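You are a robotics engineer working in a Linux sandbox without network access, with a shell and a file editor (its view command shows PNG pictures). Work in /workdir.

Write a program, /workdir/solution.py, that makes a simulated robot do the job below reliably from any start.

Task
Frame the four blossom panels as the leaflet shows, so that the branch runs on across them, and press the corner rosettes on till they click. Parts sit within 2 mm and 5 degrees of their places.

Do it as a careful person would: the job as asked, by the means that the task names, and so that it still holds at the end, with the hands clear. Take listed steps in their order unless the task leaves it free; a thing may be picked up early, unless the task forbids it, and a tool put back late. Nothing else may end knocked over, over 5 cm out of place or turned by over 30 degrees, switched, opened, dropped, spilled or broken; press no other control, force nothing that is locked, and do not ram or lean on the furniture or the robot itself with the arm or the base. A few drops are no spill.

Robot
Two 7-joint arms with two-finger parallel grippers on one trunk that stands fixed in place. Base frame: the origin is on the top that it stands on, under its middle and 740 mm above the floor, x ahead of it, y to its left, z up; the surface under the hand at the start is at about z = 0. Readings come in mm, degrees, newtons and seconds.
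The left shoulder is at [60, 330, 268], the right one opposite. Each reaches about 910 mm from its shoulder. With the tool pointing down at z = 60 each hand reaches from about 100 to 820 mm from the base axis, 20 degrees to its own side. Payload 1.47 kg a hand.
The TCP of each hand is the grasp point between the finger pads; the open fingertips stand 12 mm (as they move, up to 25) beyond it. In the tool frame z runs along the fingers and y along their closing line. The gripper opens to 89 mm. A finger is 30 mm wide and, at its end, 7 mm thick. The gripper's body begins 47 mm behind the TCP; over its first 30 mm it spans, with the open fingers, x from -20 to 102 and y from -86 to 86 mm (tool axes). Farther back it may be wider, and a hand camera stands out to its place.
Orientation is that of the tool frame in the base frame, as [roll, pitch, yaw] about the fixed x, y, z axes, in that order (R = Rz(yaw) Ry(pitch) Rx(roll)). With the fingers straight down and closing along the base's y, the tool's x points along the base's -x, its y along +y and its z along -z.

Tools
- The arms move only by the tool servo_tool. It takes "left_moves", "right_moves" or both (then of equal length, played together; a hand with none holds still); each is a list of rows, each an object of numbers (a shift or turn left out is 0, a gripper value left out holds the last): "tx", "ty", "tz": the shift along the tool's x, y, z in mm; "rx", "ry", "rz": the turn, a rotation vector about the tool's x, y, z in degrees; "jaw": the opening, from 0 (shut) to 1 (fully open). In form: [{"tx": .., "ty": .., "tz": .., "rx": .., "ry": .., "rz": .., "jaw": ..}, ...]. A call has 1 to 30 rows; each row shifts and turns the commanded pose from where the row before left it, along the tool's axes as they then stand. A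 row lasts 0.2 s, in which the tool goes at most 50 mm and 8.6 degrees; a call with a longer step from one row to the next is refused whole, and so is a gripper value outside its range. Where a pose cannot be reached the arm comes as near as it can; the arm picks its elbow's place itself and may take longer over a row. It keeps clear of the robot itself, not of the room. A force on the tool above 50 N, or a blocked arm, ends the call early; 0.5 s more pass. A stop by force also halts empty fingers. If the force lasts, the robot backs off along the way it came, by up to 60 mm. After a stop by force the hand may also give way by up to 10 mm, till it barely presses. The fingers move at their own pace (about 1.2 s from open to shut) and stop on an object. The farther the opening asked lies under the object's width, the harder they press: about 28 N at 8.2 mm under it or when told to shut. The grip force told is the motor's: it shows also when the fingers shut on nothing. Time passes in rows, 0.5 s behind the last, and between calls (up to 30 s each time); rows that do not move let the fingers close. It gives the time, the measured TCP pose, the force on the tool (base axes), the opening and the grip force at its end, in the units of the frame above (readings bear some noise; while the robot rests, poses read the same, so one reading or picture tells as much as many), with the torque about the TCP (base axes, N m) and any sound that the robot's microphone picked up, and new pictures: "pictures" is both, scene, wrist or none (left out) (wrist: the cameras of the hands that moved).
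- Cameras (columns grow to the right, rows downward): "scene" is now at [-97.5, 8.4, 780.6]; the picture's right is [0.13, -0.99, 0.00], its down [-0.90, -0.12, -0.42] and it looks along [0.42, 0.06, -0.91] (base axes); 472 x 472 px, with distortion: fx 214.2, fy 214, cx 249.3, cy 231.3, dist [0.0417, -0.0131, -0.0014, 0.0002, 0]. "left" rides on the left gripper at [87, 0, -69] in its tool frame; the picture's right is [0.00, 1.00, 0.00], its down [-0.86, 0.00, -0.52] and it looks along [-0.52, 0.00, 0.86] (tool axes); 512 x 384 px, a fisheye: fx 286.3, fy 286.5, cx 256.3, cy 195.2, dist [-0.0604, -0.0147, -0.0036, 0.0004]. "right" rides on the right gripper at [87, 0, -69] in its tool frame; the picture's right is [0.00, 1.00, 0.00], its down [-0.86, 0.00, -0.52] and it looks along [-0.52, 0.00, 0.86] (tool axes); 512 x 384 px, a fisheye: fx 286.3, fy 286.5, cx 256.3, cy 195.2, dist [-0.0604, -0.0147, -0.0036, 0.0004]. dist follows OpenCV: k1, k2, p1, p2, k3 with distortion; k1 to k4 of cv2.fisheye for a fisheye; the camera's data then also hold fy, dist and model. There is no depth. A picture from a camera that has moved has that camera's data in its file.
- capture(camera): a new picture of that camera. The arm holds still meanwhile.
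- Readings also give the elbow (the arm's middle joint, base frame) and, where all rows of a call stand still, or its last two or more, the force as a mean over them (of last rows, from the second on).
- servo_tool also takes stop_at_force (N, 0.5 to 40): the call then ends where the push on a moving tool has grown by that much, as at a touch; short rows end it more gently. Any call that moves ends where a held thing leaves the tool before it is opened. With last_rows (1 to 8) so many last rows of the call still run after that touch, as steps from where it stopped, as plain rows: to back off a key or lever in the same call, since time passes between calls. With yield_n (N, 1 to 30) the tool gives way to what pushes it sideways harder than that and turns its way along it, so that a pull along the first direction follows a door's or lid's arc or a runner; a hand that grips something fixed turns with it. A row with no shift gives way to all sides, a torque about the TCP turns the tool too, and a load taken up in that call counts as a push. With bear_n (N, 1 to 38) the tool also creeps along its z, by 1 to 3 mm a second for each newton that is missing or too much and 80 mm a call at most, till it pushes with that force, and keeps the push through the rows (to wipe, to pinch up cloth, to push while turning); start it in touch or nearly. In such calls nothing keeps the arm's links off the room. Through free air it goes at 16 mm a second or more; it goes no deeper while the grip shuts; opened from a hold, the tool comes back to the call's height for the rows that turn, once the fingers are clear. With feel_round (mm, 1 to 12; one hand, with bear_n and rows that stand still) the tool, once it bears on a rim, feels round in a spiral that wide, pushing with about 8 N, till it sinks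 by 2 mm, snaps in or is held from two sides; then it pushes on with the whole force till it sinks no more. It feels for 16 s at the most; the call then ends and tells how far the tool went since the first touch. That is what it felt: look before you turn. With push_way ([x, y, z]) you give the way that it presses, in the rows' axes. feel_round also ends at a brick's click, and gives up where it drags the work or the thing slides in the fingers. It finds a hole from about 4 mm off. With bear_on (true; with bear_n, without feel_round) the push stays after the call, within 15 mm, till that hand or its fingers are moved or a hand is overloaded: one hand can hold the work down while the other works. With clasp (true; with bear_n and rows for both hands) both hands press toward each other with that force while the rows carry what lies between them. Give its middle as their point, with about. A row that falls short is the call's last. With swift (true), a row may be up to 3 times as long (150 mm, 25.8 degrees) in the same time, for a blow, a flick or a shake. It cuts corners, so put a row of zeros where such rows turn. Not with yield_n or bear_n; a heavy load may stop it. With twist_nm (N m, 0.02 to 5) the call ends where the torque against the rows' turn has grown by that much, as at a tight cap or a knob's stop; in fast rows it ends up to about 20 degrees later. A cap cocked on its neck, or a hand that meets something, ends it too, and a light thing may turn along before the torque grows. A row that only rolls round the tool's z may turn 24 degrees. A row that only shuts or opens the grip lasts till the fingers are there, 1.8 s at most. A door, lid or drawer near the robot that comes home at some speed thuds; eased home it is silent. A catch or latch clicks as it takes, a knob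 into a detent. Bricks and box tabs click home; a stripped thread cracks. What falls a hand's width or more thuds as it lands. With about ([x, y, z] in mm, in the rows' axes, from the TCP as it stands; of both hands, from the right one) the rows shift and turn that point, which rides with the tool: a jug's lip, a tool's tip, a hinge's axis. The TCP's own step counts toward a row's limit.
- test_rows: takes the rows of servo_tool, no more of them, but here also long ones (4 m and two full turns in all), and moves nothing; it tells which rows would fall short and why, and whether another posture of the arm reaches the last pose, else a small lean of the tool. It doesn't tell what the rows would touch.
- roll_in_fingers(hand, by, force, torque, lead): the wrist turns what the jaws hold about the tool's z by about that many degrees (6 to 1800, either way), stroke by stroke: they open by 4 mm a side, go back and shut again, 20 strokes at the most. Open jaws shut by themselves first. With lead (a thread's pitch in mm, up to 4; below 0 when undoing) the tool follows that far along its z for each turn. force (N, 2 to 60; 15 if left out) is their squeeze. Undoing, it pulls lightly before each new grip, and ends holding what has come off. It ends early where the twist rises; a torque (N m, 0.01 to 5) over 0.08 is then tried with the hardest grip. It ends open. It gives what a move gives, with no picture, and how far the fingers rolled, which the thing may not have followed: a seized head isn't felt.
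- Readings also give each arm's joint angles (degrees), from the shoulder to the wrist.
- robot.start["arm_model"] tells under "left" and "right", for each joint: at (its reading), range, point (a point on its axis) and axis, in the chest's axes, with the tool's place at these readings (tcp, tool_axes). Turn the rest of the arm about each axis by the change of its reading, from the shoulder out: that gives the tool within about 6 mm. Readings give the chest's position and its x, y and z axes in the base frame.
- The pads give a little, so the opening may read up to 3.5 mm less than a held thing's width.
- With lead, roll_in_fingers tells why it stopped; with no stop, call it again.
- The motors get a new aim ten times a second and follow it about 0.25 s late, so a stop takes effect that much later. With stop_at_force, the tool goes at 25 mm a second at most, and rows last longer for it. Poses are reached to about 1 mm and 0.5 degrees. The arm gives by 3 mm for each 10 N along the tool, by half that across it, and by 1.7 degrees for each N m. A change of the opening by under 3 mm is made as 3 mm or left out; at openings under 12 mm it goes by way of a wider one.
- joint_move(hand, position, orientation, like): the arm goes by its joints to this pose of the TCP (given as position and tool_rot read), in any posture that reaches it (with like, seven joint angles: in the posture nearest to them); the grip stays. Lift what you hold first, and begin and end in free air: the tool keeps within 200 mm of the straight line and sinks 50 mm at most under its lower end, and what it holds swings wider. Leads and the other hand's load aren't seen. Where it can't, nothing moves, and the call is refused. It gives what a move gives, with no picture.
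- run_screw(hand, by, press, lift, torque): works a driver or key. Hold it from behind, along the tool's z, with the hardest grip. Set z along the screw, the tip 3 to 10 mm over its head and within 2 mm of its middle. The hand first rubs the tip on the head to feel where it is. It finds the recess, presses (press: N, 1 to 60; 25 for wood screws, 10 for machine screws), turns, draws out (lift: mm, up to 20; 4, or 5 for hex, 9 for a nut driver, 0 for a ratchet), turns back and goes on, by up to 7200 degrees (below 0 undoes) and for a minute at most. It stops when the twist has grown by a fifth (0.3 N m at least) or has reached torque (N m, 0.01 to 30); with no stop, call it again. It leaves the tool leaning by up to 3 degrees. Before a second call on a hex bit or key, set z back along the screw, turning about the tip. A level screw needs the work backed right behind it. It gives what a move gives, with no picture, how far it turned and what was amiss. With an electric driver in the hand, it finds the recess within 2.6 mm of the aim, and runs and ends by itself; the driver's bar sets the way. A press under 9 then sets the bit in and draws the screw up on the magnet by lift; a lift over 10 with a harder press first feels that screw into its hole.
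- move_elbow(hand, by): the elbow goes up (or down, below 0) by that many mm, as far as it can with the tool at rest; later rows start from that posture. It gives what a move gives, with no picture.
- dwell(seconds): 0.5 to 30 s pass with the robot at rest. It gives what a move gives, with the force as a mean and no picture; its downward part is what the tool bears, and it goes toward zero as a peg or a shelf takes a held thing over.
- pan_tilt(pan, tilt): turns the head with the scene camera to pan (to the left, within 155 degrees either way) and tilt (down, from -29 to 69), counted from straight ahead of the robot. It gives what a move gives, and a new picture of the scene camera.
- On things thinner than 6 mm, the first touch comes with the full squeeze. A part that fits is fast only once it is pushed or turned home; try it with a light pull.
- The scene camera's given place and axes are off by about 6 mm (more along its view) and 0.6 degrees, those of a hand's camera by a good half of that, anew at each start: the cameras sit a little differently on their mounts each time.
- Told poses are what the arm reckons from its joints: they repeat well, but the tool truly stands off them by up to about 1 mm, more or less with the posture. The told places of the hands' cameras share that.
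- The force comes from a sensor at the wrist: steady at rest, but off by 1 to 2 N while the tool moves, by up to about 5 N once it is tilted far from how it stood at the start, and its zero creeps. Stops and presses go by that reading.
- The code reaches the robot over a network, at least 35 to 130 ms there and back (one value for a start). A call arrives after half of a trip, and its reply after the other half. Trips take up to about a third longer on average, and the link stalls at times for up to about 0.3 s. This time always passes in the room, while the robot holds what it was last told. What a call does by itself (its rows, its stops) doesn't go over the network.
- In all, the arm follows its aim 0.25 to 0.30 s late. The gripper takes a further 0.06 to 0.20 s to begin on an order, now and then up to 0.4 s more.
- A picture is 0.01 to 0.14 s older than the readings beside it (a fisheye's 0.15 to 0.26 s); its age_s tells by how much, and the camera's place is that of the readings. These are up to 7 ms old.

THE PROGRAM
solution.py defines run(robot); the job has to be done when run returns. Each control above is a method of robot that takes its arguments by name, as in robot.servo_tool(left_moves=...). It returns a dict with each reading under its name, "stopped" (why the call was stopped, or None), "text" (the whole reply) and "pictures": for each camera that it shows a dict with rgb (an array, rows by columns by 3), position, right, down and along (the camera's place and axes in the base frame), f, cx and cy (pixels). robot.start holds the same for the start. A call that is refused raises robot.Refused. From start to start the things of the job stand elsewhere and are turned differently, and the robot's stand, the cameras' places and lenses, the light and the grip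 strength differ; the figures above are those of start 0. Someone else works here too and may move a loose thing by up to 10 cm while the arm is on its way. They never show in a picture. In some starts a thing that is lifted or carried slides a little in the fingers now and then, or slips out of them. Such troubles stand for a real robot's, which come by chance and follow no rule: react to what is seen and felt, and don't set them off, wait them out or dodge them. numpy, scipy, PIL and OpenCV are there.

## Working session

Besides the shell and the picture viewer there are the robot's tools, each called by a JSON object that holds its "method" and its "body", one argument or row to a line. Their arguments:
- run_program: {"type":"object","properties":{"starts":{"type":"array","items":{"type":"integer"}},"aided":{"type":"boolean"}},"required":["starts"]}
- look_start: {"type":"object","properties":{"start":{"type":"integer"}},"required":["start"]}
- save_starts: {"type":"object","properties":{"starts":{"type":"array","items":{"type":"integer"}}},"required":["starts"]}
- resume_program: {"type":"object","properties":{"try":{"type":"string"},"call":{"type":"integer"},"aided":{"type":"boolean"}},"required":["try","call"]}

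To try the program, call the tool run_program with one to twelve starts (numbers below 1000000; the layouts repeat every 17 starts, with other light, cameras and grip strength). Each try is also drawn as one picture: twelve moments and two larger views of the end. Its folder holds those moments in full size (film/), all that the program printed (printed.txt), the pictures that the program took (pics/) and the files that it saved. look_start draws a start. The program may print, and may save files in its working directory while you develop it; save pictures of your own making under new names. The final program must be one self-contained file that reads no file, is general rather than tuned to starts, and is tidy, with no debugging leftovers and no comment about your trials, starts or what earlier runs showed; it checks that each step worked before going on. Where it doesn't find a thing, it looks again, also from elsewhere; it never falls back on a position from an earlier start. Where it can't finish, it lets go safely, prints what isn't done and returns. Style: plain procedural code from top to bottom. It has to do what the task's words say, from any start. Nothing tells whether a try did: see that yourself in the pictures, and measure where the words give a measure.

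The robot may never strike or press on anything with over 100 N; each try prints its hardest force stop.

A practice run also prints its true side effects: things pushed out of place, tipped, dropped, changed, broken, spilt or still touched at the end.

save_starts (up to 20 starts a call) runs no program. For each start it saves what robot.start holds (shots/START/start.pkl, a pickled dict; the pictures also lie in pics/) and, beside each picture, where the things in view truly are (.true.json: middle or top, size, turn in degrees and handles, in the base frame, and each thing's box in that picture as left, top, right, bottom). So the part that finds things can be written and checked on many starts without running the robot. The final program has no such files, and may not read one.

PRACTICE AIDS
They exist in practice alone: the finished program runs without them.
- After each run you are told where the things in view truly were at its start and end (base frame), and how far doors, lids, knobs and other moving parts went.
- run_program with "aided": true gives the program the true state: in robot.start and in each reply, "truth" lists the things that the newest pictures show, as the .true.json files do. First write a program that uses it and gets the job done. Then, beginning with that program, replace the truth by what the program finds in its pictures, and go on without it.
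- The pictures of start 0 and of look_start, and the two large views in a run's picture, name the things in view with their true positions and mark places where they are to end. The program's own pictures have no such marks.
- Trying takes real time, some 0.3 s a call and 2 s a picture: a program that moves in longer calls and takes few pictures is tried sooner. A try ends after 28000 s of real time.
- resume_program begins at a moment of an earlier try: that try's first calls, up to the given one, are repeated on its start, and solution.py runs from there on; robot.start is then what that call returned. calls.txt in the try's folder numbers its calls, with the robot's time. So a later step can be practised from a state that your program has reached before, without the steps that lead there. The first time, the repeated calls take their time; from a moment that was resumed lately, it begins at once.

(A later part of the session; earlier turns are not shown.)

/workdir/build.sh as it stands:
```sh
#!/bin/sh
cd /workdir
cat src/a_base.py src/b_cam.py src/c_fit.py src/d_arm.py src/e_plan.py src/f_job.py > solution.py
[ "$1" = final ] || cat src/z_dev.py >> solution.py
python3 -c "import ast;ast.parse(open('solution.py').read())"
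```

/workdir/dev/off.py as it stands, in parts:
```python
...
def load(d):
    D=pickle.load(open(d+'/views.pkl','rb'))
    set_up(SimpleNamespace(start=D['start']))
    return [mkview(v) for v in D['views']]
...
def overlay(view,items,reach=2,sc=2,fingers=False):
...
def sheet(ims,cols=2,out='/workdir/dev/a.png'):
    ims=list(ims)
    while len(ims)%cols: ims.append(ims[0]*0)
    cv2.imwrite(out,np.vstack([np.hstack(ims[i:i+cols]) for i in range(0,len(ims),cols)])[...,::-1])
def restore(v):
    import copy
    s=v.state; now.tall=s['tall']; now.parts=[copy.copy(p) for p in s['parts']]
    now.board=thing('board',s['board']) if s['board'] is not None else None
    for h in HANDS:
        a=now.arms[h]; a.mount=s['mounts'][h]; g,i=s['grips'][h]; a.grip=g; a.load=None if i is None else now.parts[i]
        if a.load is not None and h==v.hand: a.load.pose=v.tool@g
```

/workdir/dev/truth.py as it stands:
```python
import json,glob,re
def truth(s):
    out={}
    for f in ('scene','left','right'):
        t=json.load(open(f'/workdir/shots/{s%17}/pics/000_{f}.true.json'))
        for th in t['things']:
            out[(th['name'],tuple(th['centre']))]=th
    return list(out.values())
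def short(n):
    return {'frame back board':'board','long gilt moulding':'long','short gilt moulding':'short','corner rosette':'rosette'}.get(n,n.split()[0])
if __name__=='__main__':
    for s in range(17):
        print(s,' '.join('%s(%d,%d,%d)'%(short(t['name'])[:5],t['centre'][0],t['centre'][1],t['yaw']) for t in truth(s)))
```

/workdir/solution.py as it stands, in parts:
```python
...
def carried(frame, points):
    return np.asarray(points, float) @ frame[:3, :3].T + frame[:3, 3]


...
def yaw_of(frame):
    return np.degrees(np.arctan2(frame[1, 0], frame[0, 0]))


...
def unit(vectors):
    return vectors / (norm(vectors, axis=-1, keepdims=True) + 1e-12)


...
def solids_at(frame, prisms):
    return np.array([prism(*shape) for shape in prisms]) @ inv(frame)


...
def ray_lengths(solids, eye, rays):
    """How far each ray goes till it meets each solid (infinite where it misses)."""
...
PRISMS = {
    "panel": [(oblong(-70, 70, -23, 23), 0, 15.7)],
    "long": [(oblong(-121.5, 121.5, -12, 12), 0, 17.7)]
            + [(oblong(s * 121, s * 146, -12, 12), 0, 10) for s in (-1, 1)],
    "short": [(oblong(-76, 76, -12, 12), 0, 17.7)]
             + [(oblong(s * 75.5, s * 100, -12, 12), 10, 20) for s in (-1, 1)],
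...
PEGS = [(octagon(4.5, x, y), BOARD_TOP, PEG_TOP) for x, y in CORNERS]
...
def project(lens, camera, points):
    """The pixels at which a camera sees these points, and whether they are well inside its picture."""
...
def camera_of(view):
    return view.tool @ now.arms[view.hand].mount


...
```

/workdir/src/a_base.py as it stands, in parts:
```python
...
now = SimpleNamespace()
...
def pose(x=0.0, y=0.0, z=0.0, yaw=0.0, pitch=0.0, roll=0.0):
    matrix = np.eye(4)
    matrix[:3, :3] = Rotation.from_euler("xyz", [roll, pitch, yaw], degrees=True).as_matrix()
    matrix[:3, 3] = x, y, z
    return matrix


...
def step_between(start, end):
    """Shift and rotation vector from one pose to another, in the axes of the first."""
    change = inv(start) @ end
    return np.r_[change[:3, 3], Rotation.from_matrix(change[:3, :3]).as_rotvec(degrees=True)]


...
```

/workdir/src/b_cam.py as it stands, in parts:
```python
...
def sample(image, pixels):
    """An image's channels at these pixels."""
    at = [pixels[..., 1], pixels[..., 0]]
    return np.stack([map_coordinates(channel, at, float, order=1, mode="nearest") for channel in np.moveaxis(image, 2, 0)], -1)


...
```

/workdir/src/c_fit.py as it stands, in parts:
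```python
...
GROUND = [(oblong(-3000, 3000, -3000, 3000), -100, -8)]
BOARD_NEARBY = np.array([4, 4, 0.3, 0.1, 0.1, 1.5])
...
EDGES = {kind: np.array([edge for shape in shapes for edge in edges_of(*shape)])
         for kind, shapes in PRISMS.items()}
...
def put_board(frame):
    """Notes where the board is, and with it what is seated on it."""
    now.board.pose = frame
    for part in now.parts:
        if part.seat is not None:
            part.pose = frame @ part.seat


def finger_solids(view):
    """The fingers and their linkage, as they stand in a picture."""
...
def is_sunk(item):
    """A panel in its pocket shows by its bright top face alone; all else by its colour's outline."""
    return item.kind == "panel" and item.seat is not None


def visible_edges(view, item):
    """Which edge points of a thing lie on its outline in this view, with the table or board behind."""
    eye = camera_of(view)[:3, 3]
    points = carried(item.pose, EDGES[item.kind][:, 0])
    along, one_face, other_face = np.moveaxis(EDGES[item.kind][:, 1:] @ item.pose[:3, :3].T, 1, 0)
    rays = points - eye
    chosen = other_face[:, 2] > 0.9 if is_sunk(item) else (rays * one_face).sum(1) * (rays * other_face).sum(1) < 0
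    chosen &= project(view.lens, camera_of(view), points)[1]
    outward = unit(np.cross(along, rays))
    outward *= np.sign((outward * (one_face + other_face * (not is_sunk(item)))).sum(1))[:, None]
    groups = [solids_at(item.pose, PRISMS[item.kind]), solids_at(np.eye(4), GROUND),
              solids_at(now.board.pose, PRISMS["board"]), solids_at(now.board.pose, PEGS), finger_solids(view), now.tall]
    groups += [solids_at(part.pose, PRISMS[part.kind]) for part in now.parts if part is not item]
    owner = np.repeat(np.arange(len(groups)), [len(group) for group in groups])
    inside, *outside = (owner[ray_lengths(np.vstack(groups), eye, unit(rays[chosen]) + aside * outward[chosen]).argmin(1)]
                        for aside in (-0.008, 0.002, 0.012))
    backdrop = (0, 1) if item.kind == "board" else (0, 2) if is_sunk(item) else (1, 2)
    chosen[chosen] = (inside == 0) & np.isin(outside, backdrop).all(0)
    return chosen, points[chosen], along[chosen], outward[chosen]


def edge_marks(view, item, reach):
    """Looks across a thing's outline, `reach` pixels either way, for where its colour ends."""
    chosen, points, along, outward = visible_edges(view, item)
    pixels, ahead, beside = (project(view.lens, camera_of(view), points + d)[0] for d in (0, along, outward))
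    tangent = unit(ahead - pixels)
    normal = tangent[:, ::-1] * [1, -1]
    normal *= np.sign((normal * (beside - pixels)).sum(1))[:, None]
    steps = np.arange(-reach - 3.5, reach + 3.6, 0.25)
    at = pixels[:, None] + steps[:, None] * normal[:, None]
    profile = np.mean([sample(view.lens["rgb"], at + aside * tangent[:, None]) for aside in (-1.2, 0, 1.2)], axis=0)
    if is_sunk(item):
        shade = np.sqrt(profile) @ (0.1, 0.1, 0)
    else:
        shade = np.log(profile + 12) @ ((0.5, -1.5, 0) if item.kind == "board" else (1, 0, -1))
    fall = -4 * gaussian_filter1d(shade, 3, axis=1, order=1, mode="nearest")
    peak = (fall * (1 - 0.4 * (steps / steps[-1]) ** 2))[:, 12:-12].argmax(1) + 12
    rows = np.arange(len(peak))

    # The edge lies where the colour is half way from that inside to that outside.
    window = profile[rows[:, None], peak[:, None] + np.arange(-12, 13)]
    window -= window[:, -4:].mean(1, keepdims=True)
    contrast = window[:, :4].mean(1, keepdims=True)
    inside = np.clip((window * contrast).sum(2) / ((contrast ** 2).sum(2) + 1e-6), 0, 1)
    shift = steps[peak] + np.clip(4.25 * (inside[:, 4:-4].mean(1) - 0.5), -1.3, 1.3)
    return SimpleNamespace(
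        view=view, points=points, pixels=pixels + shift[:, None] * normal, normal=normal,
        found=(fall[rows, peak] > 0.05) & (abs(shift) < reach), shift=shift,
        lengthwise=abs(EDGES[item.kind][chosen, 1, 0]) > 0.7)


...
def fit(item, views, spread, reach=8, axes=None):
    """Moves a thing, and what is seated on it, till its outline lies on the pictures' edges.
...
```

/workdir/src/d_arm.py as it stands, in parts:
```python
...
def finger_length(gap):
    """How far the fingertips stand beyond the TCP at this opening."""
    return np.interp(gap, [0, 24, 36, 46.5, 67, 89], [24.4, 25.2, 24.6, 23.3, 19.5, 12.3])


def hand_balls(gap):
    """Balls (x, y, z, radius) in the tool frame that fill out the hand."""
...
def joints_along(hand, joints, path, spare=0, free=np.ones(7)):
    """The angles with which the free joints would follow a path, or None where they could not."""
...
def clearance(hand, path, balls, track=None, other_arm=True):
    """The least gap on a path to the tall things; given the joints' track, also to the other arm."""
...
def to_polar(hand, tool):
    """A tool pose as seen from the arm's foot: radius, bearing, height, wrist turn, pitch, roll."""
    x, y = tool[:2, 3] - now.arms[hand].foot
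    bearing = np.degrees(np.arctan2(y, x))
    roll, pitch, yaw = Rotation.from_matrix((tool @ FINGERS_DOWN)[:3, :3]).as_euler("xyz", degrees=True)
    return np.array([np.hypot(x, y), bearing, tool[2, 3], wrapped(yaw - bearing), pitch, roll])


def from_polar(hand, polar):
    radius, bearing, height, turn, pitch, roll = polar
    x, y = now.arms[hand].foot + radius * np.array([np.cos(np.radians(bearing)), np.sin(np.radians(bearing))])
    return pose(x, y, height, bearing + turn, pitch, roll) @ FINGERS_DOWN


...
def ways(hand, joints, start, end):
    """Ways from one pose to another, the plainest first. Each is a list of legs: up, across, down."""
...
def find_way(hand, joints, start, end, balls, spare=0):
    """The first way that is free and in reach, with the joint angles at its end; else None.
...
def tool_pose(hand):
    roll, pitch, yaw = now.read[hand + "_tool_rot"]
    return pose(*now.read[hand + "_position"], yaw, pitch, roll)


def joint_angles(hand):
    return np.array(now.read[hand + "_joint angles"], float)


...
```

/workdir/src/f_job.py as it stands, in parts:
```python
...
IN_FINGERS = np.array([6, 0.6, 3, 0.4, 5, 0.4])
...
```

View /workdir/dev/a.png

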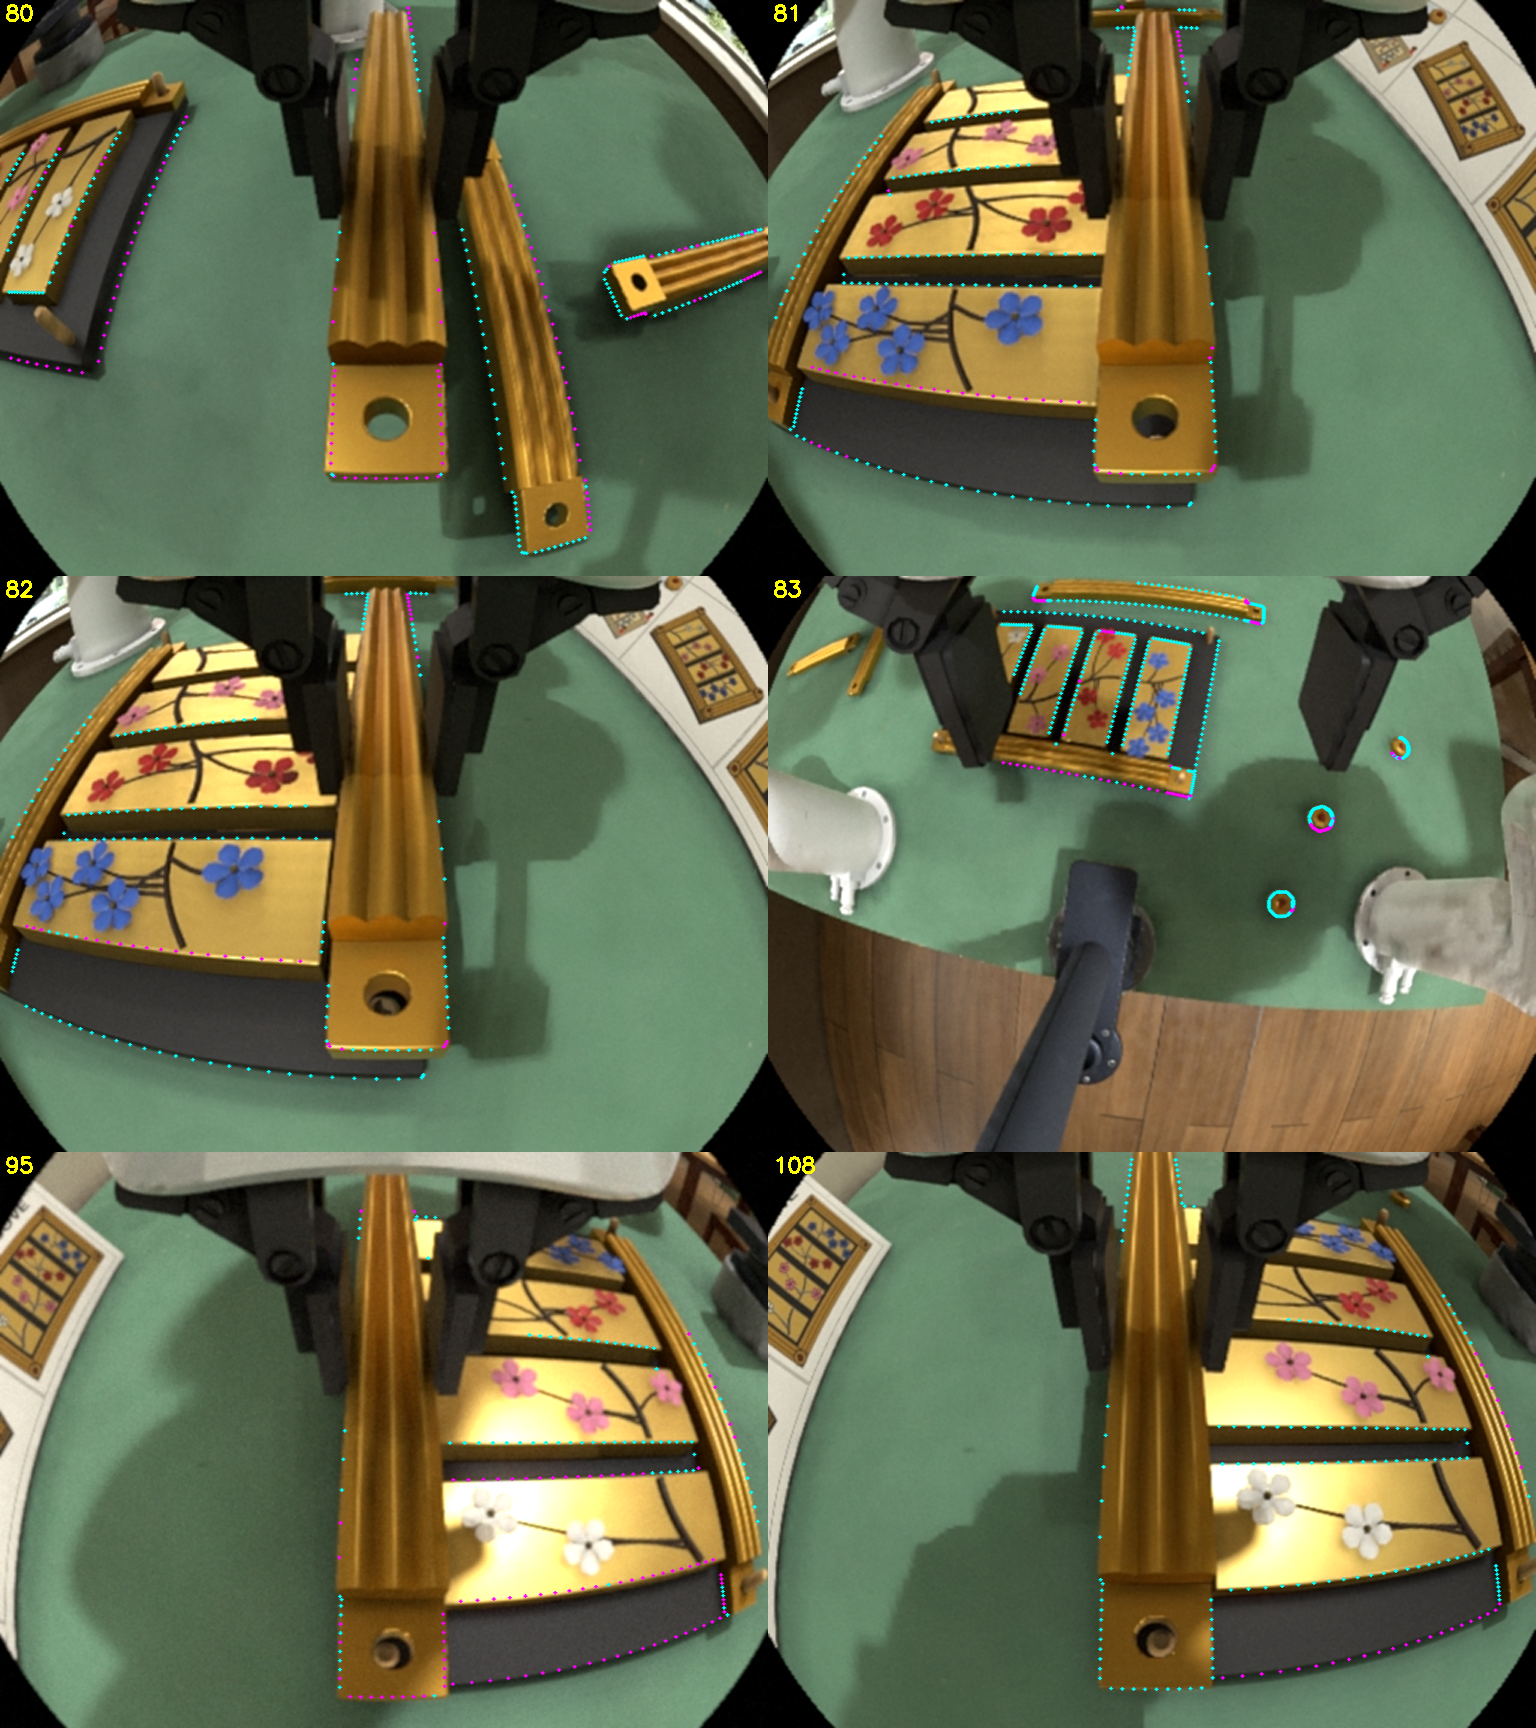

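```bash
cd /workdir && cat > dev/t7.py <<'E'
from off import *
ims=[]
for run,idx in (('016_start105',(53,)),('016_start102',(121,))):
    V=load(glob.glob('runs/%s*'%run)[0])
    for i in idx:
        v=V[i]; restore(v); a=now.arms[v.hand]; p=a.load; p0=p.pose
        ims.append(overlay(v,[p],sc=2)[:,200:824].copy())
        tips = v.tool @ pose(z=finger_length(v.gap) - 4)
        q=fit(p,[v],IN_FINGERS,10,tips); print(q,step_between(p0,p.pose))
        ims.append(overlay(v,[p],sc=2)[:,200:824].copy())
sheet(ims,2)
E
python3 dev/t7.py
```

```text
1.0 [ 0.95 -1.36 -9.51  0.07 -4.67  0.67]
0.4857142857142857 [ 0.77  1.44 -9.07 -0.08 -3.95 -0.63]
```

View /workdir/dev/a.png

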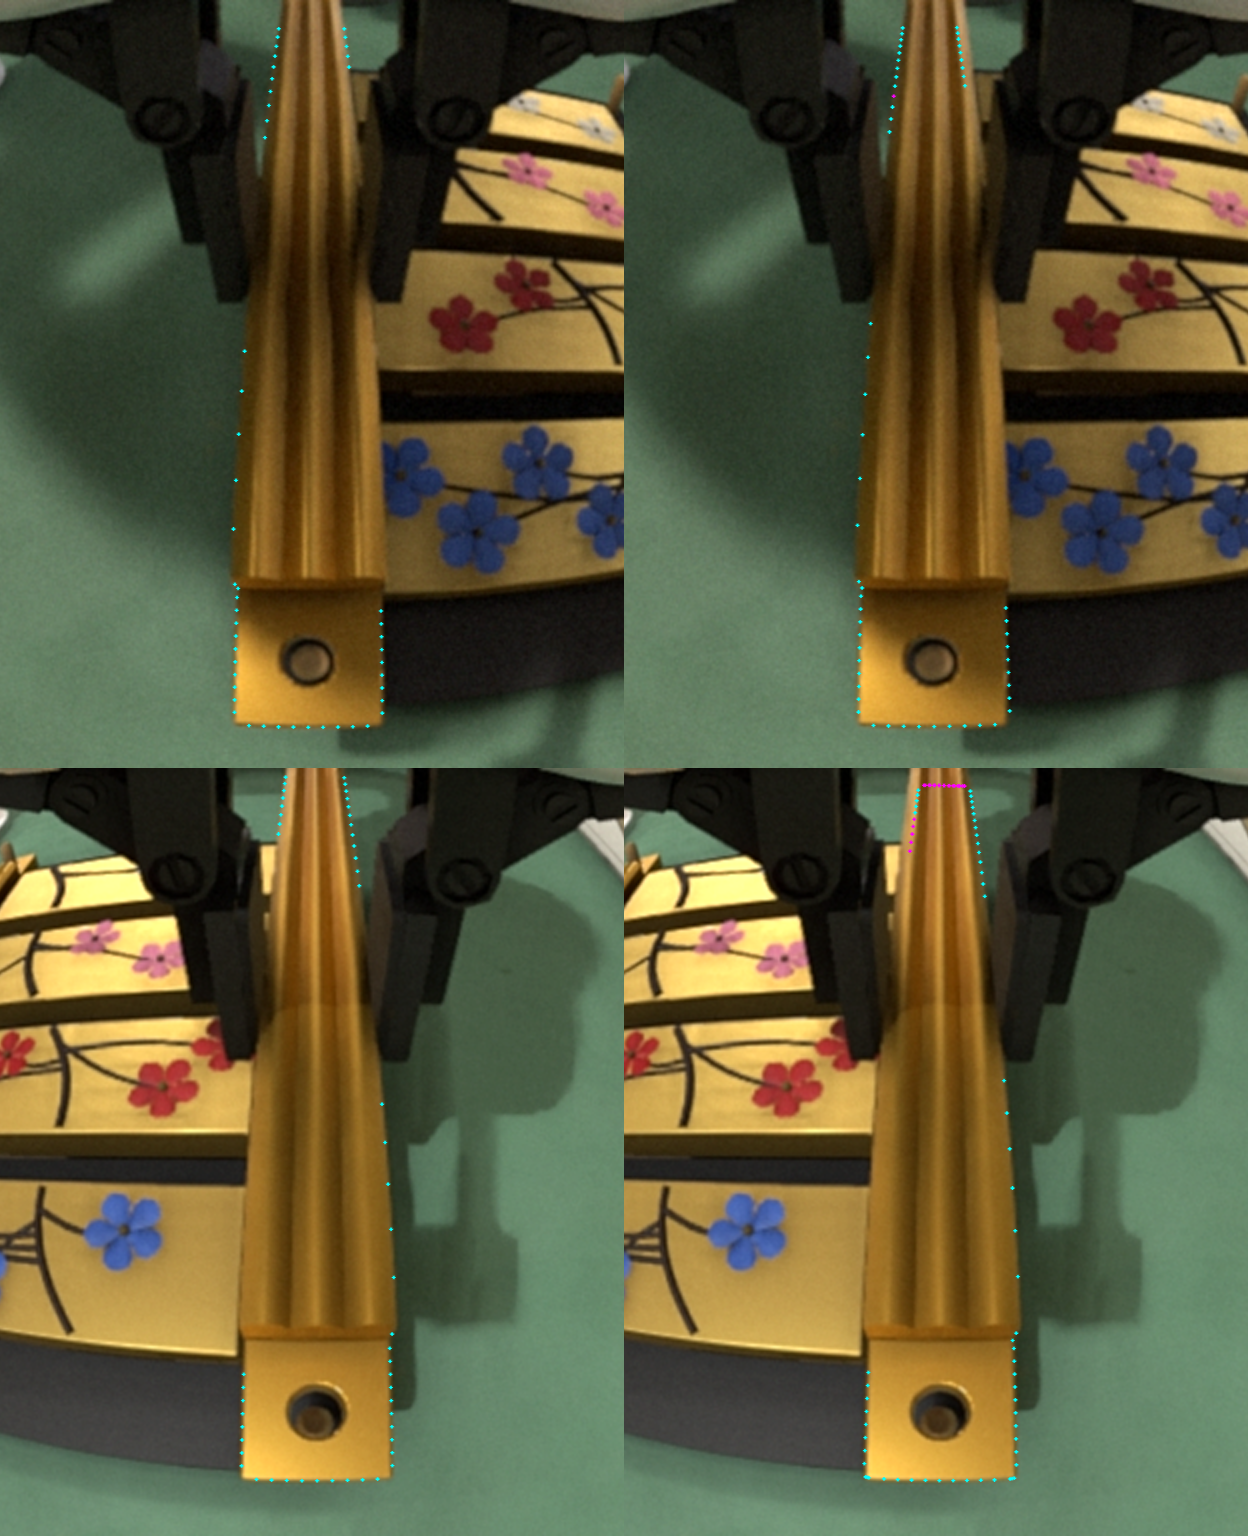

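```bash
cd /workdir && cat > dev/t7.py <<'E'
from off import *
ims=[]
V=load(glob.glob('runs/016_start102*')[0])
for i in (95,108):
    v=V[i]; restore(v)
    m=edge_marks(v,now.board,8)
    u0=m.pixels-m.shift[:,None]*m.normal
    print(np.c_[u0,m.shift,m.found][::3].round(1).tolist())
    k=np.argmin(norm(u0-[130,30],axis=1)); print(u0[k])
    print(sample(v.lens['rgb'],u0[k]+np.arange(-8,9)[:,None]*m.normal[k]).round().T)
    ims.append(overlay(v,[now.board]+[p for p in now.parts if p.seat is not None],sc=4)[-600:,800:].copy())
sheet(ims,1)
E
python3 dev/t7.py
```

```text
[[221.2, 339.8, -9.5, 0.0], [209.6, 28.7, 6.3, 1.0], [172.6, 32.6, 5.8, 1.0], [138.8, 38.2, 5.8, 1.0], [108.9, 45.0, 5.8, 1.0], [82.9, 52.5, 5.0, 1.0], [60.8, 60.1, 4.6, 1.0], [42.2, 67.7, 4.0, 1.0]]
[128.41  40.37]
[[54. 53. 54. 53. 53. 53. 54. 52. 44. 34. 30. 31. 32. 39. 52. 64. 70.]
 [52. 51. 54. 52. 51. 52. 52. 51. 44. 35. 34. 38. 42. 51. 68. 83. 91.]
 [51. 51. 52. 50. 51. 51. 51. 49. 41. 31. 28. 30. 32. 40. 55. 67. 74.]]
[[227.4, 347.1, -0.1, 1.0], [195.2, 34.1, 5.1, 1.0], [157.7, 38.8, 4.8, 1.0], [124.1, 45.1, 4.5, 1.0], [94.8, 52.5, 4.1, 1.0], [69.9, 60.2, 3.8, 1.0], [49.0, 68.0, 3.5, 1.0], [31.6, 75.5, 8.2, 0.0]]
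[134.8  42.9]
[[48. 47. 48. 48. 47. 46. 40. 28. 25. 28. 32. 35. 40. 52. 62. 65. 66.]
 [46. 47. 47. 47. 46. 46. 41. 32. 30. 37. 41. 45. 53. 68. 82. 86. 87.]
 [46. 45. 45. 46. 45. 44. 38. 26. 23. 28. 32. 35. 42. 55. 67. 69. 71.]]
```

View /workdir/dev/a.png

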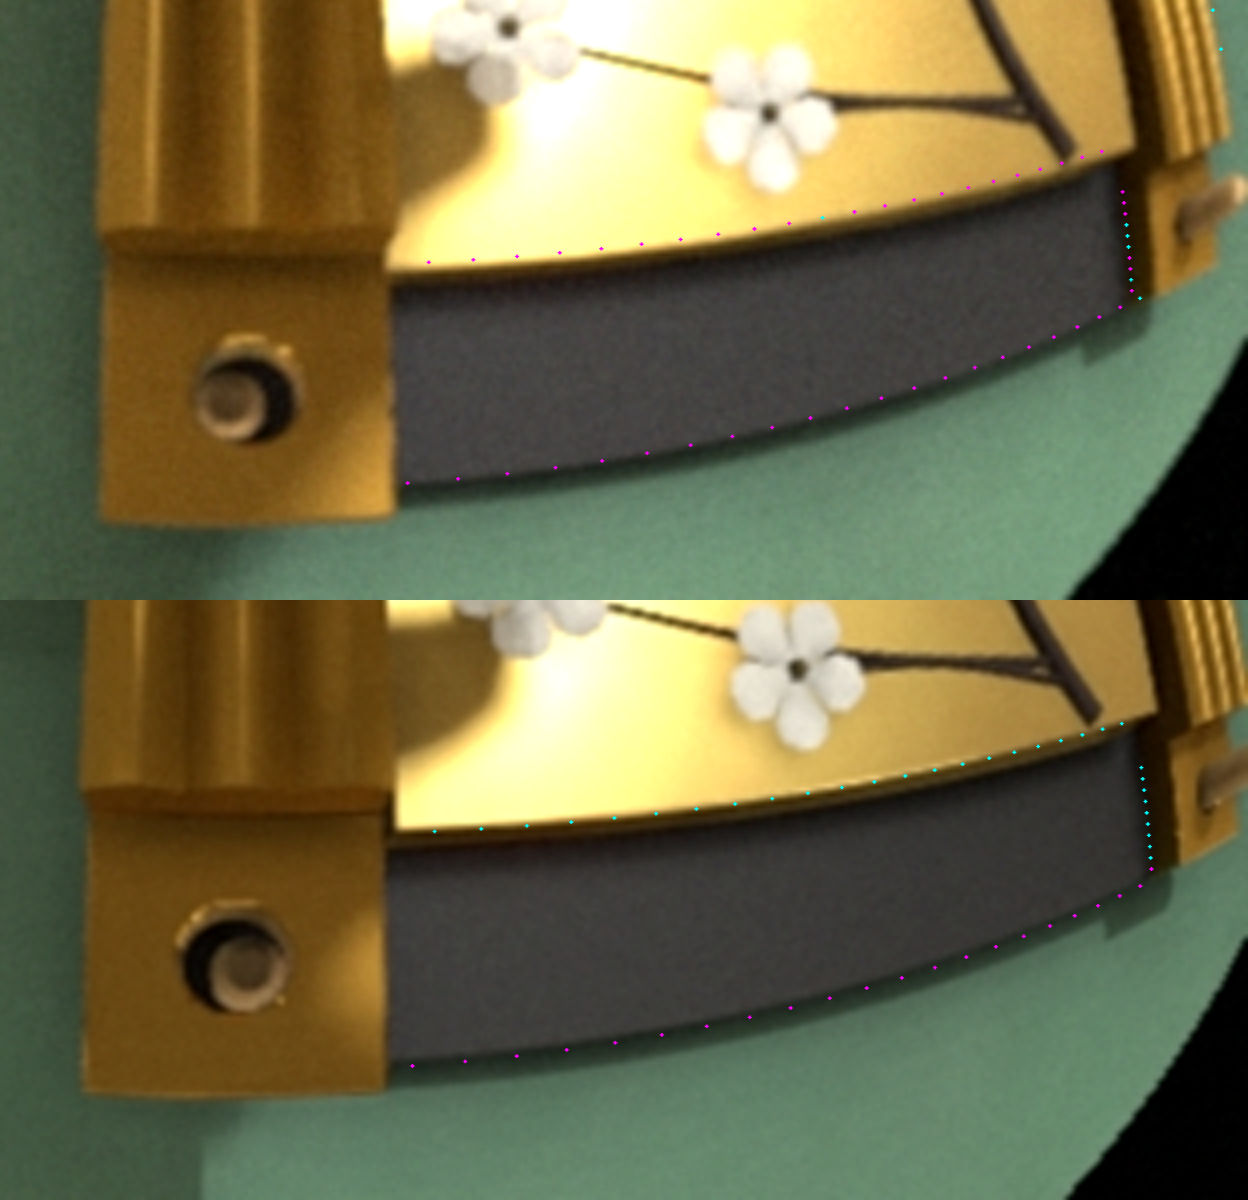

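```bash
cd /workdir && cat > dev/t6.py <<'E'
from off import *
V=load(glob.glob('runs/016_start102*')[0])
v=V[79]; restore(v); now.read=v.read
print(joint_angles('right'),to_polar('right',tool_pose('right')), joint_angles('left'),V[78].read['left_joint angles'],V[78].read['left_position'])
now.read=dict(v.read); now.read.update({k:x for k,x in V[78].read.items() if k.startswith('left')})
h='right'; q=joint_angles(h); T=tool_pose(h); G=from_polar(h,[270,-70,330,0,0,0]); b=hand_balls(0)
print(clearance(h,[T],b),clearance(h,[T],b,[q]),find_way(h,q,T,G,b) is not None)
for legs in list(ways(h,q,T,G))[:9]:
    path=sum(legs,[]); tr=joints_along(h,q,path); print(len(path),clearance(h,path,b),tr and (clearance(h,path,b,tr),tr[-1].round()))
E
python3 dev/t6.py; grep -n "test_rows" runs/016_start102/calls.txt | sed -n '1,400p' | awk -F'[ :]+' '{print}' | grep -E " 51[0-9]\." | head -5; ls runs/016_start102; sed -n '1,5p' runs/016_start102/calls.txt | cut -c1-300
```

```text
[ 72.9  12.4   3.  125.2  -1.2  42.4  -9.7] [478.69  75.82  96.2   10.68   0.    -0.2 ] [ -5.3 -24.8   0.  165.6  -0.1  39.1  -8.9] [-67.8, -41.2, -1.5, 135.1, -1.1, 86.0, 1.2] [152.0, 583.7, 329.9]
65.73526170350081 63.32650252289065 True
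37 84.21250536385091 (np.float64(35.96148319938689), array([ -9., -57., -35., 133., -29.,  97.,  36.]))
37 84.21250536385091 (np.float64(35.96148319938689), array([ -9., -57., -35., 133., -29.,  97.,  36.]))
41 84.21250536385091 (np.float64(35.197209659207886), array([ -6., -58., -36., 133., -30.,  99.,  38.]))
38 84.21250536385091 (np.float64(35.96148319938689), array([-10., -56., -34., 133., -28.,  97.,  35.]))
38 84.21250536385091 (np.float64(35.96148319938689), array([-10., -56., -34., 133., -28.,  97.,  35.]))
42 84.21250536385091 (np.float64(35.197209659207886), array([ -7., -58., -35., 133., -30.,  98.,  37.]))
37 84.21250536385091 (np.float64(35.96148319938689), array([ -7., -58., -35., 133., -30.,  98.,  37.]))
37 84.21250536385091 (np.float64(35.96148319938689), array([ -7., -58., -35., 133., -30.,  98.,  37.]))
41 84.21250536385091 (np.float64(35.197209659207886), array([ -4., -60., -37., 132., -32., 100.,  40.]))
376:376 510.5 s test_rows
380:380 516.1 s test_rows
381:381 516.2 s test_rows
382:382 516.3 s test_rows
383:383 516.4 s test_rows
calls.txt
film
film.png
log.txt
pics
printed.txt
solution.py
views.pkl
1 0.1 s test_rows
2 0.9 s servo_tool
3 7.8 s servo_tool
4 8.8 s servo_tool
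5 10.2 s joint_move
```

```bash
cd /workdir && cp solution.py dev/prev.py && python3 - <<'E'
s=open('src/c_fit.py').read()
old=s[s.index('def visible_edges('):s.index('    rows = np.arange(len(peak))')]
new='''def visible_edges(view, item):
    """Which edge points of a thing lie on its outline in this view, with the table or board behind.

    Also gives these points, the edge's direction, the way outward and whether the table is behind."""
    eye = camera_of(view)[:3, 3]
    points = carried(item.pose, EDGES[item.kind][:, 0])
    along, one_face, other_face = np.moveaxis(EDGES[item.kind][:, 1:] @ item.pose[:3, :3].T, 1, 0)
    rays = points - eye
    chosen = other_face[:, 2] > 0.9 if is_sunk(item) else (rays * one_face).sum(1) * (rays * other_face).sum(1) < 0
    chosen &= project(view.lens, camera_of(view), points)[1]
    outward = unit(np.cross(along, rays))
    outward *= np.sign((outward * (one_face + other_face * (not is_sunk(item)))).sum(1))[:, None]
    groups = [solids_at(item.pose, PRISMS[item.kind]), solids_at(np.eye(4), GROUND),
              solids_at(now.board.pose, PRISMS["board"]), solids_at(now.board.pose, PEGS), finger_solids(view), now.tall]
    groups += [solids_at(part.pose, PRISMS[part.kind]) for part in now.parts if part is not item]
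    owner = np.repeat(np.arange(len(groups)), [len(group) for group in groups])
    inside, *outside = (owner[ray_lengths(np.vstack(groups), eye, unit(rays[chosen]) + aside * outward[chosen]).argmin(1)]
                        for aside in (-0.008, 0.002, 0.012))
    backdrop = (0, 1) if item.kind == "board" else (0, 2) if is_sunk(item) else (1, 2)
    clear = (inside == 0) & np.isin(outside, backdrop).all(0)
    chosen[chosen] = clear
    return chosen, points[chosen], along[chosen], outward[chosen], outside[1][clear] == 1


def edge_marks(view, item, reach):
    """Looks across a thing's outline, `reach` pixels either way, for where its colour ends."""
    chosen, points, along, outward, on_green = visible_edges(view, item)
    pixels, ahead, beside = (project(view.lens, camera_of(view), points + d)[0] for d in (0, along, outward))
    tangent = unit(ahead - pixels)
    normal = tangent[:, ::-1] * [1, -1]
    normal *= np.sign((normal * (beside - pixels)).sum(1))[:, None]
    steps = np.arange(-reach - 3.5, reach + 3.6, 0.25)
    at = pixels[:, None] + steps[:, None] * normal[:, None]
    profile = np.mean([sample(view.lens["rgb"], at + aside * tangent[:, None]) for aside in (-2, -1, 0, 1, 2)], axis=0)
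    if is_sunk(item):
        shade = np.sqrt(profile) @ (0.1, 0.1, 0)
    else:
        weights = np.where(on_green[:, None], (2, -2, 0), (0, -1, 0) if item.kind == "board" else (1, 0, -1))
        shade = (np.log(profile + 12) * weights[:, None]).sum(2)
    fall = -4 * gaussian_filter1d(shade, 3, axis=1, order=1, mode="nearest")
    peak = (fall * (1 - 0.4 * (steps / steps[-1]) ** 2))[:, 12:-12].argmax(1) + 12
'''
s=s.replace(old,new)
open('src/c_fit.py','w').write(s)
E
./build.sh final; cat > dev/ev.py <<'E'
# compare old/new fit on recorded views with a held part
import importlib,sys
from off import *
import prev as P
def both(run,sel=None):
    V=load(glob.glob('runs/%s*'%run)[0]); P.now.__dict__=now.__dict__
    for i,v in enumerate(V):
        if sel and i not in sel: continue
        if v.state['grips'][v.hand][1] is None: continue
        out='%3d '%i
        for M in (P,S):
            restore(v); a=now.arms[v.hand]; p=a.load; p0=p.pose
            tips = v.tool @ pose(z=finger_length(v.gap) - 4)
            q=M.fit(p,[v],IN_FINGERS,10,tips); out+=' | %s q%.2f %s'%(p.name[:4],q,step_between(p0,p.pose)[[0,1,2,4]].round(1))
            if norm(v.tool[:2,3]-now.board.pose[:2,3])<190 and v.tool[2,3]<100:
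                level = pose(*now.board.pose[:2, 3], yaw=yaw_of(now.board.pose)); put_board(level)
                q=M.fit(now.board,[v],BOARD_NEARBY,8); out+=' B q%.2f %s'%(q,step_between(level,now.board.pose)[[0,1,2,5]].round(1))
        print(out)
both(sys.argv[1],sys.argv[2:] and eval(sys.argv[2]))
E
python3 dev/ev.py 016_start102 "[17,18,19,20,29,30,31,32]+list(range(68,135))"; python3 dev/ev.py 016_start105 "[29,30,31,32,47,48,49]+list(range(52,62))"
```

```text
Traceback (most recent call last):
  File "/workdir/dev/ev.py", line 19, in <module>
    both(sys.argv[1],sys.argv[2:] and eval(sys.argv[2]))
    ~~~~^^^^^^^^^^^^^^^^^^^^^^^^^^^^^^^^^^^^^^^^^^^^^^^^
  File "/workdir/dev/ev.py", line 6, in both
    V=load(glob.glob('runs/%s*'%run)[0]); P.now.__dict__=now.__dict__
                                          ^^^^^^^^^^^^^^
AttributeError: readonly attribute
Traceback (most recent call last):
  File "/workdir/dev/ev.py", line 19, in <module>
    both(sys.argv[1],sys.argv[2:] and eval(sys.argv[2]))
    ~~~~^^^^^^^^^^^^^^^^^^^^^^^^^^^^^^^^^^^^^^^^^^^^^^^^
  File "/workdir/dev/ev.py", line 6, in both
    V=load(glob.glob('runs/%s*'%run)[0]); P.now.__dict__=now.__dict__
                                          ^^^^^^^^^^^^^^
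AttributeError: readonly attribute
```

```bash
cd /workdir && sed -i 's/P.now.__dict__=now.__dict__/P.now=now/' dev/ev.py; python3 dev/ev.py 016_start102 "[17,18,19,20,29,30,31,32]+list(range(68,135))"; python3 dev/ev.py 016_start105 "[29,30,31,32,47,48,49]+list(range(52,62))"
```

```text
 17  | red q0.91 [ 0.   0.2 -0.2  0.4] | red q0.91 [ 0.   0.2 -0.2  0.4]
 18  | red q0.85 [ 0.1  0.   0.1 -0.1] B q0.95 [ 0.5 -0.9 -0.3  0.3] | red q0.85 [ 0.1  0.   0.1 -0.1] B q0.96 [ 0.5 -0.9 -0.3  0.3]
 19  | red q0.91 [ 0.2  0.1  0.5 -0.3] B q0.78 [-0.1  0.4 -0.2 -0. ] | red q0.91 [ 0.2  0.1  0.5 -0.3] B q0.82 [-0.1  0.4 -0.2 -0. ]
 20  | red q0.88 [ 0.  0.  0. -0.] B q0.84 [-0.1  0.2 -0.1  0. ] | red q0.88 [ 0.   0.   0.1 -0. ] B q0.87 [-0.1  0.2 -0.2  0. ]
 29  | blue q0.77 [ 0.3 -0.9 -0.8  0.5] | blue q0.86 [ 0.4 -0.8 -0.8  0.2]
 30  | blue q0.81 [ 0.5 -0.2  0.2 -0.4] B q0.97 [-0.7  1.3  0.7 -0.1] | blue q0.85 [ 0.5 -0.1  0.3 -0.5] B q0.97 [-0.8  1.2  0.7 -0.1]
 31  | blue q0.85 [ 0.2  0.2  1.  -0.4] B q0.89 [ 0.   0.5  0.3 -0.4] | blue q0.88 [ 0.2  0.2  1.  -0.4] B q0.89 [ 0.   0.5  0.3 -0.4]
 32  | blue q0.81 [0.  0.  0.2 0. ] B q0.89 [ 0.3 -0.4  0.2  0.1] | blue q0.81 [-0.   0.   0.2  0. ] B q0.87 [ 0.3 -0.4  0.2  0.1]
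 68  | whit q1.00 [-0.3 -0.9 -0.9  0.3] | whit q1.00 [-0.3 -0.9 -0.8  0.3]
 69  | whit q0.95 [ 0.1  0.1  0.2 -0.1] B q0.91 [ 0.2  0.9  0.1 -0.4] | whit q1.00 [ 0.1  0.   0.3 -0.1] B q0.85 [ 0.2  0.8  0.  -0.5]
 70  | whit q1.00 [ 0.3 -0.1  0.9 -0.6] B q0.95 [0.5 0.6 0.  0.1] | whit q1.00 [ 0.3 -0.1  0.9 -0.6] B q0.95 [0.5 0.5 0.  0.1]
 71  | whit q1.00 [-0.   0.   0.1  0.2] B q0.90 [-0.   0.2  0.  -0. ] | whit q1.00 [-0.1  0.   0.1  0.2] B q0.95 [-0.   0.1 -0.  -0.1]
 74  | long q1.00 [-0.4  0.7 -1.3  0.2] | long q1.00 [-0.4  0.8 -0.3 -0.1]
 75  | long q0.97 [-0.2  0.1 -0.2  0.3] B q0.73 [-0.1  0.2 -0.3  0.1] | long q0.97 [-0.4  0.1 -0.   0.4] B q0.97 [-0.2  0.2 -0.2  0.1]
 76  | long q1.00 [ 0.   0.2  0.8 -0.1] B q0.78 [-0.   0.1 -0.2 -0. ] | long q1.00 [-0.1  0.1  1.1 -0.1] B q0.98 [-0.1  0.1 -0.2 -0. ]
 77  | long q1.00 [0.  0.2 0.4 0.1] B q0.78 [-0.3 -0.2 -0.  -0.1] | long q1.00 [ 0.   0.1  0.8 -0. ] B q1.00 [-0.2  0.  -0.1  0. ]
 80  | long q0.80 [ 0.9  0.9 -8.  -6.7] | long q0.80 [ 0.8  0.9 -8.1 -6.7]
 81  | long q0.33 [ 0.6  1.  -9.7 -4.2] B q1.00 [ 0.7 -0.3  0.3  0.2] | long q0.53 [ 0.2 -0.3 -1.6 -0.9] B q0.99 [ 0.5 -0.4  0.2  0.3]
 82  | long q0.45 [  0.6   1.1 -10.5  -4.5] B q0.98 [ 0.2 -0.6  0.1  0.1] | long q0.62 [ 0.1 -0.3 -2.6 -1.1] B q0.99 [-0.1 -0.6 -0.   0.1]
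 94  | long q1.00 [ 0.5  0.7 -1.9  0.2] B q0.94 [-0.6  0.9  0.3 -0.3] | long q1.00 [ 0.4  0.7 -0.7 -0. ] B q0.93 [-0.6  0.9  0.3 -0.3]
 95  | long q1.00 [-1.   0.2 -2.7  3.2] B q0.24 [-0.4  1.6  0.3  0.1] | long q1.00 [-0.9  0.  -0.8  2.5] B q0.96 [-0.2 -0.1  0.2  0. ]
107  | long q1.00 [ 0.3  0.1 -1.5 -0. ] B q0.84 [ 0.  -1.8  0.2  0.1] | long q1.00 [ 0.2  0.2 -0.3  0.4] B q0.86 [-0.2 -1.8  0.1  0.1]
108  | long q1.00 [ 0.2  0.1 -0.9 -0.7] B q0.13 [ 0.3  0.8 -0.1 -0. ] | long q1.00 [ 0.2  0.2  0.3 -0.3] B q0.99 [ 0.5 -0.8 -0.1 -0.3]
120  | long q1.00 [ 0.1  0.2 -0.9  0.1] B q0.84 [ 0.3 -0.7  0.3  0. ] | long q1.00 [ 0.1  0.3 -0.3  0.3] B q0.92 [ 0.3 -0.7  0.3 -0. ]
121  | long q0.49 [ 0.8  1.4 -9.1 -4. ] B q0.97 [ 1.  -0.6  0.3  0.1] | long q1.00 [-0.1  0.1  0.7  0.4] B q1.00 [0.9 0.  0.4 0.1]
133  | long q0.95 [ 2.8  0.9 -1.9  0.5] B q0.83 [-0.4  0.6  0.3 -0.1] | long q1.00 [-0.1  0.8 -1.1  0.3] B q0.83 [-0.4  0.5  0.3 -0.1]
134  | long q0.87 [-0.2  0.1  1.  -0.1] B q0.33 [-0.6  0.1  0.2  0.2] | long q0.73 [-0.3  0.1  0.5  0.3] B q0.98 [-0.6 -0.5  0.3  0. ]
 29  | whit q1.00 [-0.2  0.2  0.4 -0.1] | whit q1.00 [-0.3  0.2  0.4  0. ]
 30  | whit q1.00 [ 0.4 -0.1  0.3  0. ] B q0.86 [-0.1 -0.4  0.5 -0.1] | whit q1.00 [ 0.4 -0.1  0.3  0.1] B q0.86 [-0.  -0.4  0.5 -0.1]
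 31  | whit q1.00 [ 0.1 -0.   0.4 -0.2] B q0.81 [0.2 0.2 0.9 0. ] | whit q1.00 [ 0.2 -0.   0.4 -0.2] B q0.81 [ 0.2  0.2  0.8 -0. ]
 32  | whit q1.00 [-0.   0.   0.2  0.2] B q1.00 [ 0.1 -0.1  0.7  0.2] | whit q1.00 [-0.  -0.   0.2  0.2] B q0.89 [ 0.1 -0.1  0.6  0.2]
 47  | blue q0.81 [-0.3  0.3  1.2  1. ] B q0.98 [-0.   0.3  0.3  0.2] | blue q0.80 [-0.3  0.3  1.2  1. ] B q0.89 [-0.1  0.2  0.3  0.2]
 48  | blue q0.85 [-0.1 -0.2 -0.5 -0.7] B q1.00 [0.1 0.2 0.4 0. ] | blue q0.85 [-0.1 -0.3 -0.5 -0.7] B q1.00 [0.  0.2 0.3 0. ]
 49  | blue q0.85 [ 0.2  0.   0.2 -0.2] B q1.00 [ 0.1  0.1  0.2 -0. ] | blue q0.85 [ 0.2  0.   0.2 -0.2] B q0.93 [ 0.1  0.1  0.2 -0. ]
 52  | long q0.98 [-0.2  0.3  0.1  0.4] | long q1.00 [-0.1  0.2  0.4  0.2]
 53  | long q1.00 [ 0.9 -1.4 -9.5 -4.7] B q0.88 [ 0.8  0.5  0.2 -0.1] | long q1.00 [-0.1 -0.1  0.  -0.5] B q0.97 [ 0.8  0.5  0.2 -0.1]
 54  | long q1.00 [ 0.4 -0.2 -0.6 -0.3] B q0.78 [-0.3 -0.5  0.2  0.1] | long q1.00 [-0.   1.1  8.7  3.7] B q0.89 [-0.3 -0.5  0.2  0.1]
 55  | long q0.84 [0.  0.  0.6 0. ] B q0.65 [-0.2  0.5  0.5 -0.3] | long q0.86 [-0.  -0.   0.8  0.1] B q0.85 [-0.2  0.6  0.5 -0.3]
 56  | long q1.00 [ 0. -0. -1. -0.] B q0.70 [-0.1 -0.2  0.3  0.2] | long q1.00 [-0.4  1.1  7.5  3.6] B q0.91 [-0.1 -0.2  0.4  0.2]
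 57  | long q0.87 [ 0.1  0.1  0.5 -0.4] B q0.67 [-0.1  0.3  0.6 -0.2] | long q0.87 [-0.  -0.   1.2 -0.1] B q0.82 [-0.2  0.4  0.5 -0.2]
 58  | long q0.98 [-0.  -0.1 -0.7  0.3] B q0.66 [-0.  -0.7  0.2  0.2] | long q1.00 [-0.3  1.2  8.8  4.4] B q0.88 [-0.1 -0.6  0.2  0.1]
 59  | long q0.86 [-0.   0.1  1.1 -0.1] B q0.63 [-0.   0.5  0.4 -0.3] | long q0.84 [-0.   0.1  1.5  0. ] B q0.81 [-0.2  0.6  0.4 -0.3]
 60  | long q0.96 [-0.  -0.1 -0.9  0.1] B q0.73 [ 0.3 -0.7  0.3  0.2] | long q1.00 [-0.3  1.2  8.1  4. ] B q0.90 [ 0.2 -0.7  0.3  0.1]
 61  | long q0.85 [-0.1  0.1  1.2  0.3] B q0.58 [-0.4 -0.4  0.3 -0.2] | long q0.85 [-0.2  0.   1.7  0.6] B q0.79 [-0.5  0.   0.2 -0.4]
```

```bash
cd /workdir && cat > dev/t7.py <<'E'
from off import *
ims=[]
for run,idx in (('016_start102',(80,82)),):
    V=load(glob.glob('runs/%s*'%run)[0])
    for i in idx:
        v=V[i]; restore(v); a=now.arms[v.hand]; p=a.load; p0=p.pose
        tips = v.tool @ pose(z=finger_length(v.gap) - 4)
        for r in (10,30):
            p.pose=p0
            q=fit(p,[v],IN_FINGERS,r,tips); print(q,step_between(p0,p.pose),step_between(V[80].tool@V[80].state['grips']['left'][0],V[80].tool@inv(v.tool)@p.pose))
        ims.append(overlay(v,[p],sc=3)[:,500:1100].copy())
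sheet(ims,2)
E
python3 dev/t7.py
```

```text
0.8 [ 0.78  0.91 -8.06  0.03 -6.72 -0.4 ] [ 0.78  0.91 -8.06  0.03 -6.72 -0.4 ]
0.8 [ 0.79  0.91 -8.06  0.03 -6.72 -0.4 ] [ 0.79  0.91 -8.06  0.03 -6.72 -0.4 ]
0.625 [ 0.11 -0.25 -2.56 -0.01 -1.13  0.13] [ 1.17  0.53 -9.46  0.01 -7.5  -0.17]
0.625 [ 0.11 -0.26 -2.57 -0.01 -1.13  0.13] [ 1.17  0.53 -9.46  0.01 -7.5  -0.17]
```

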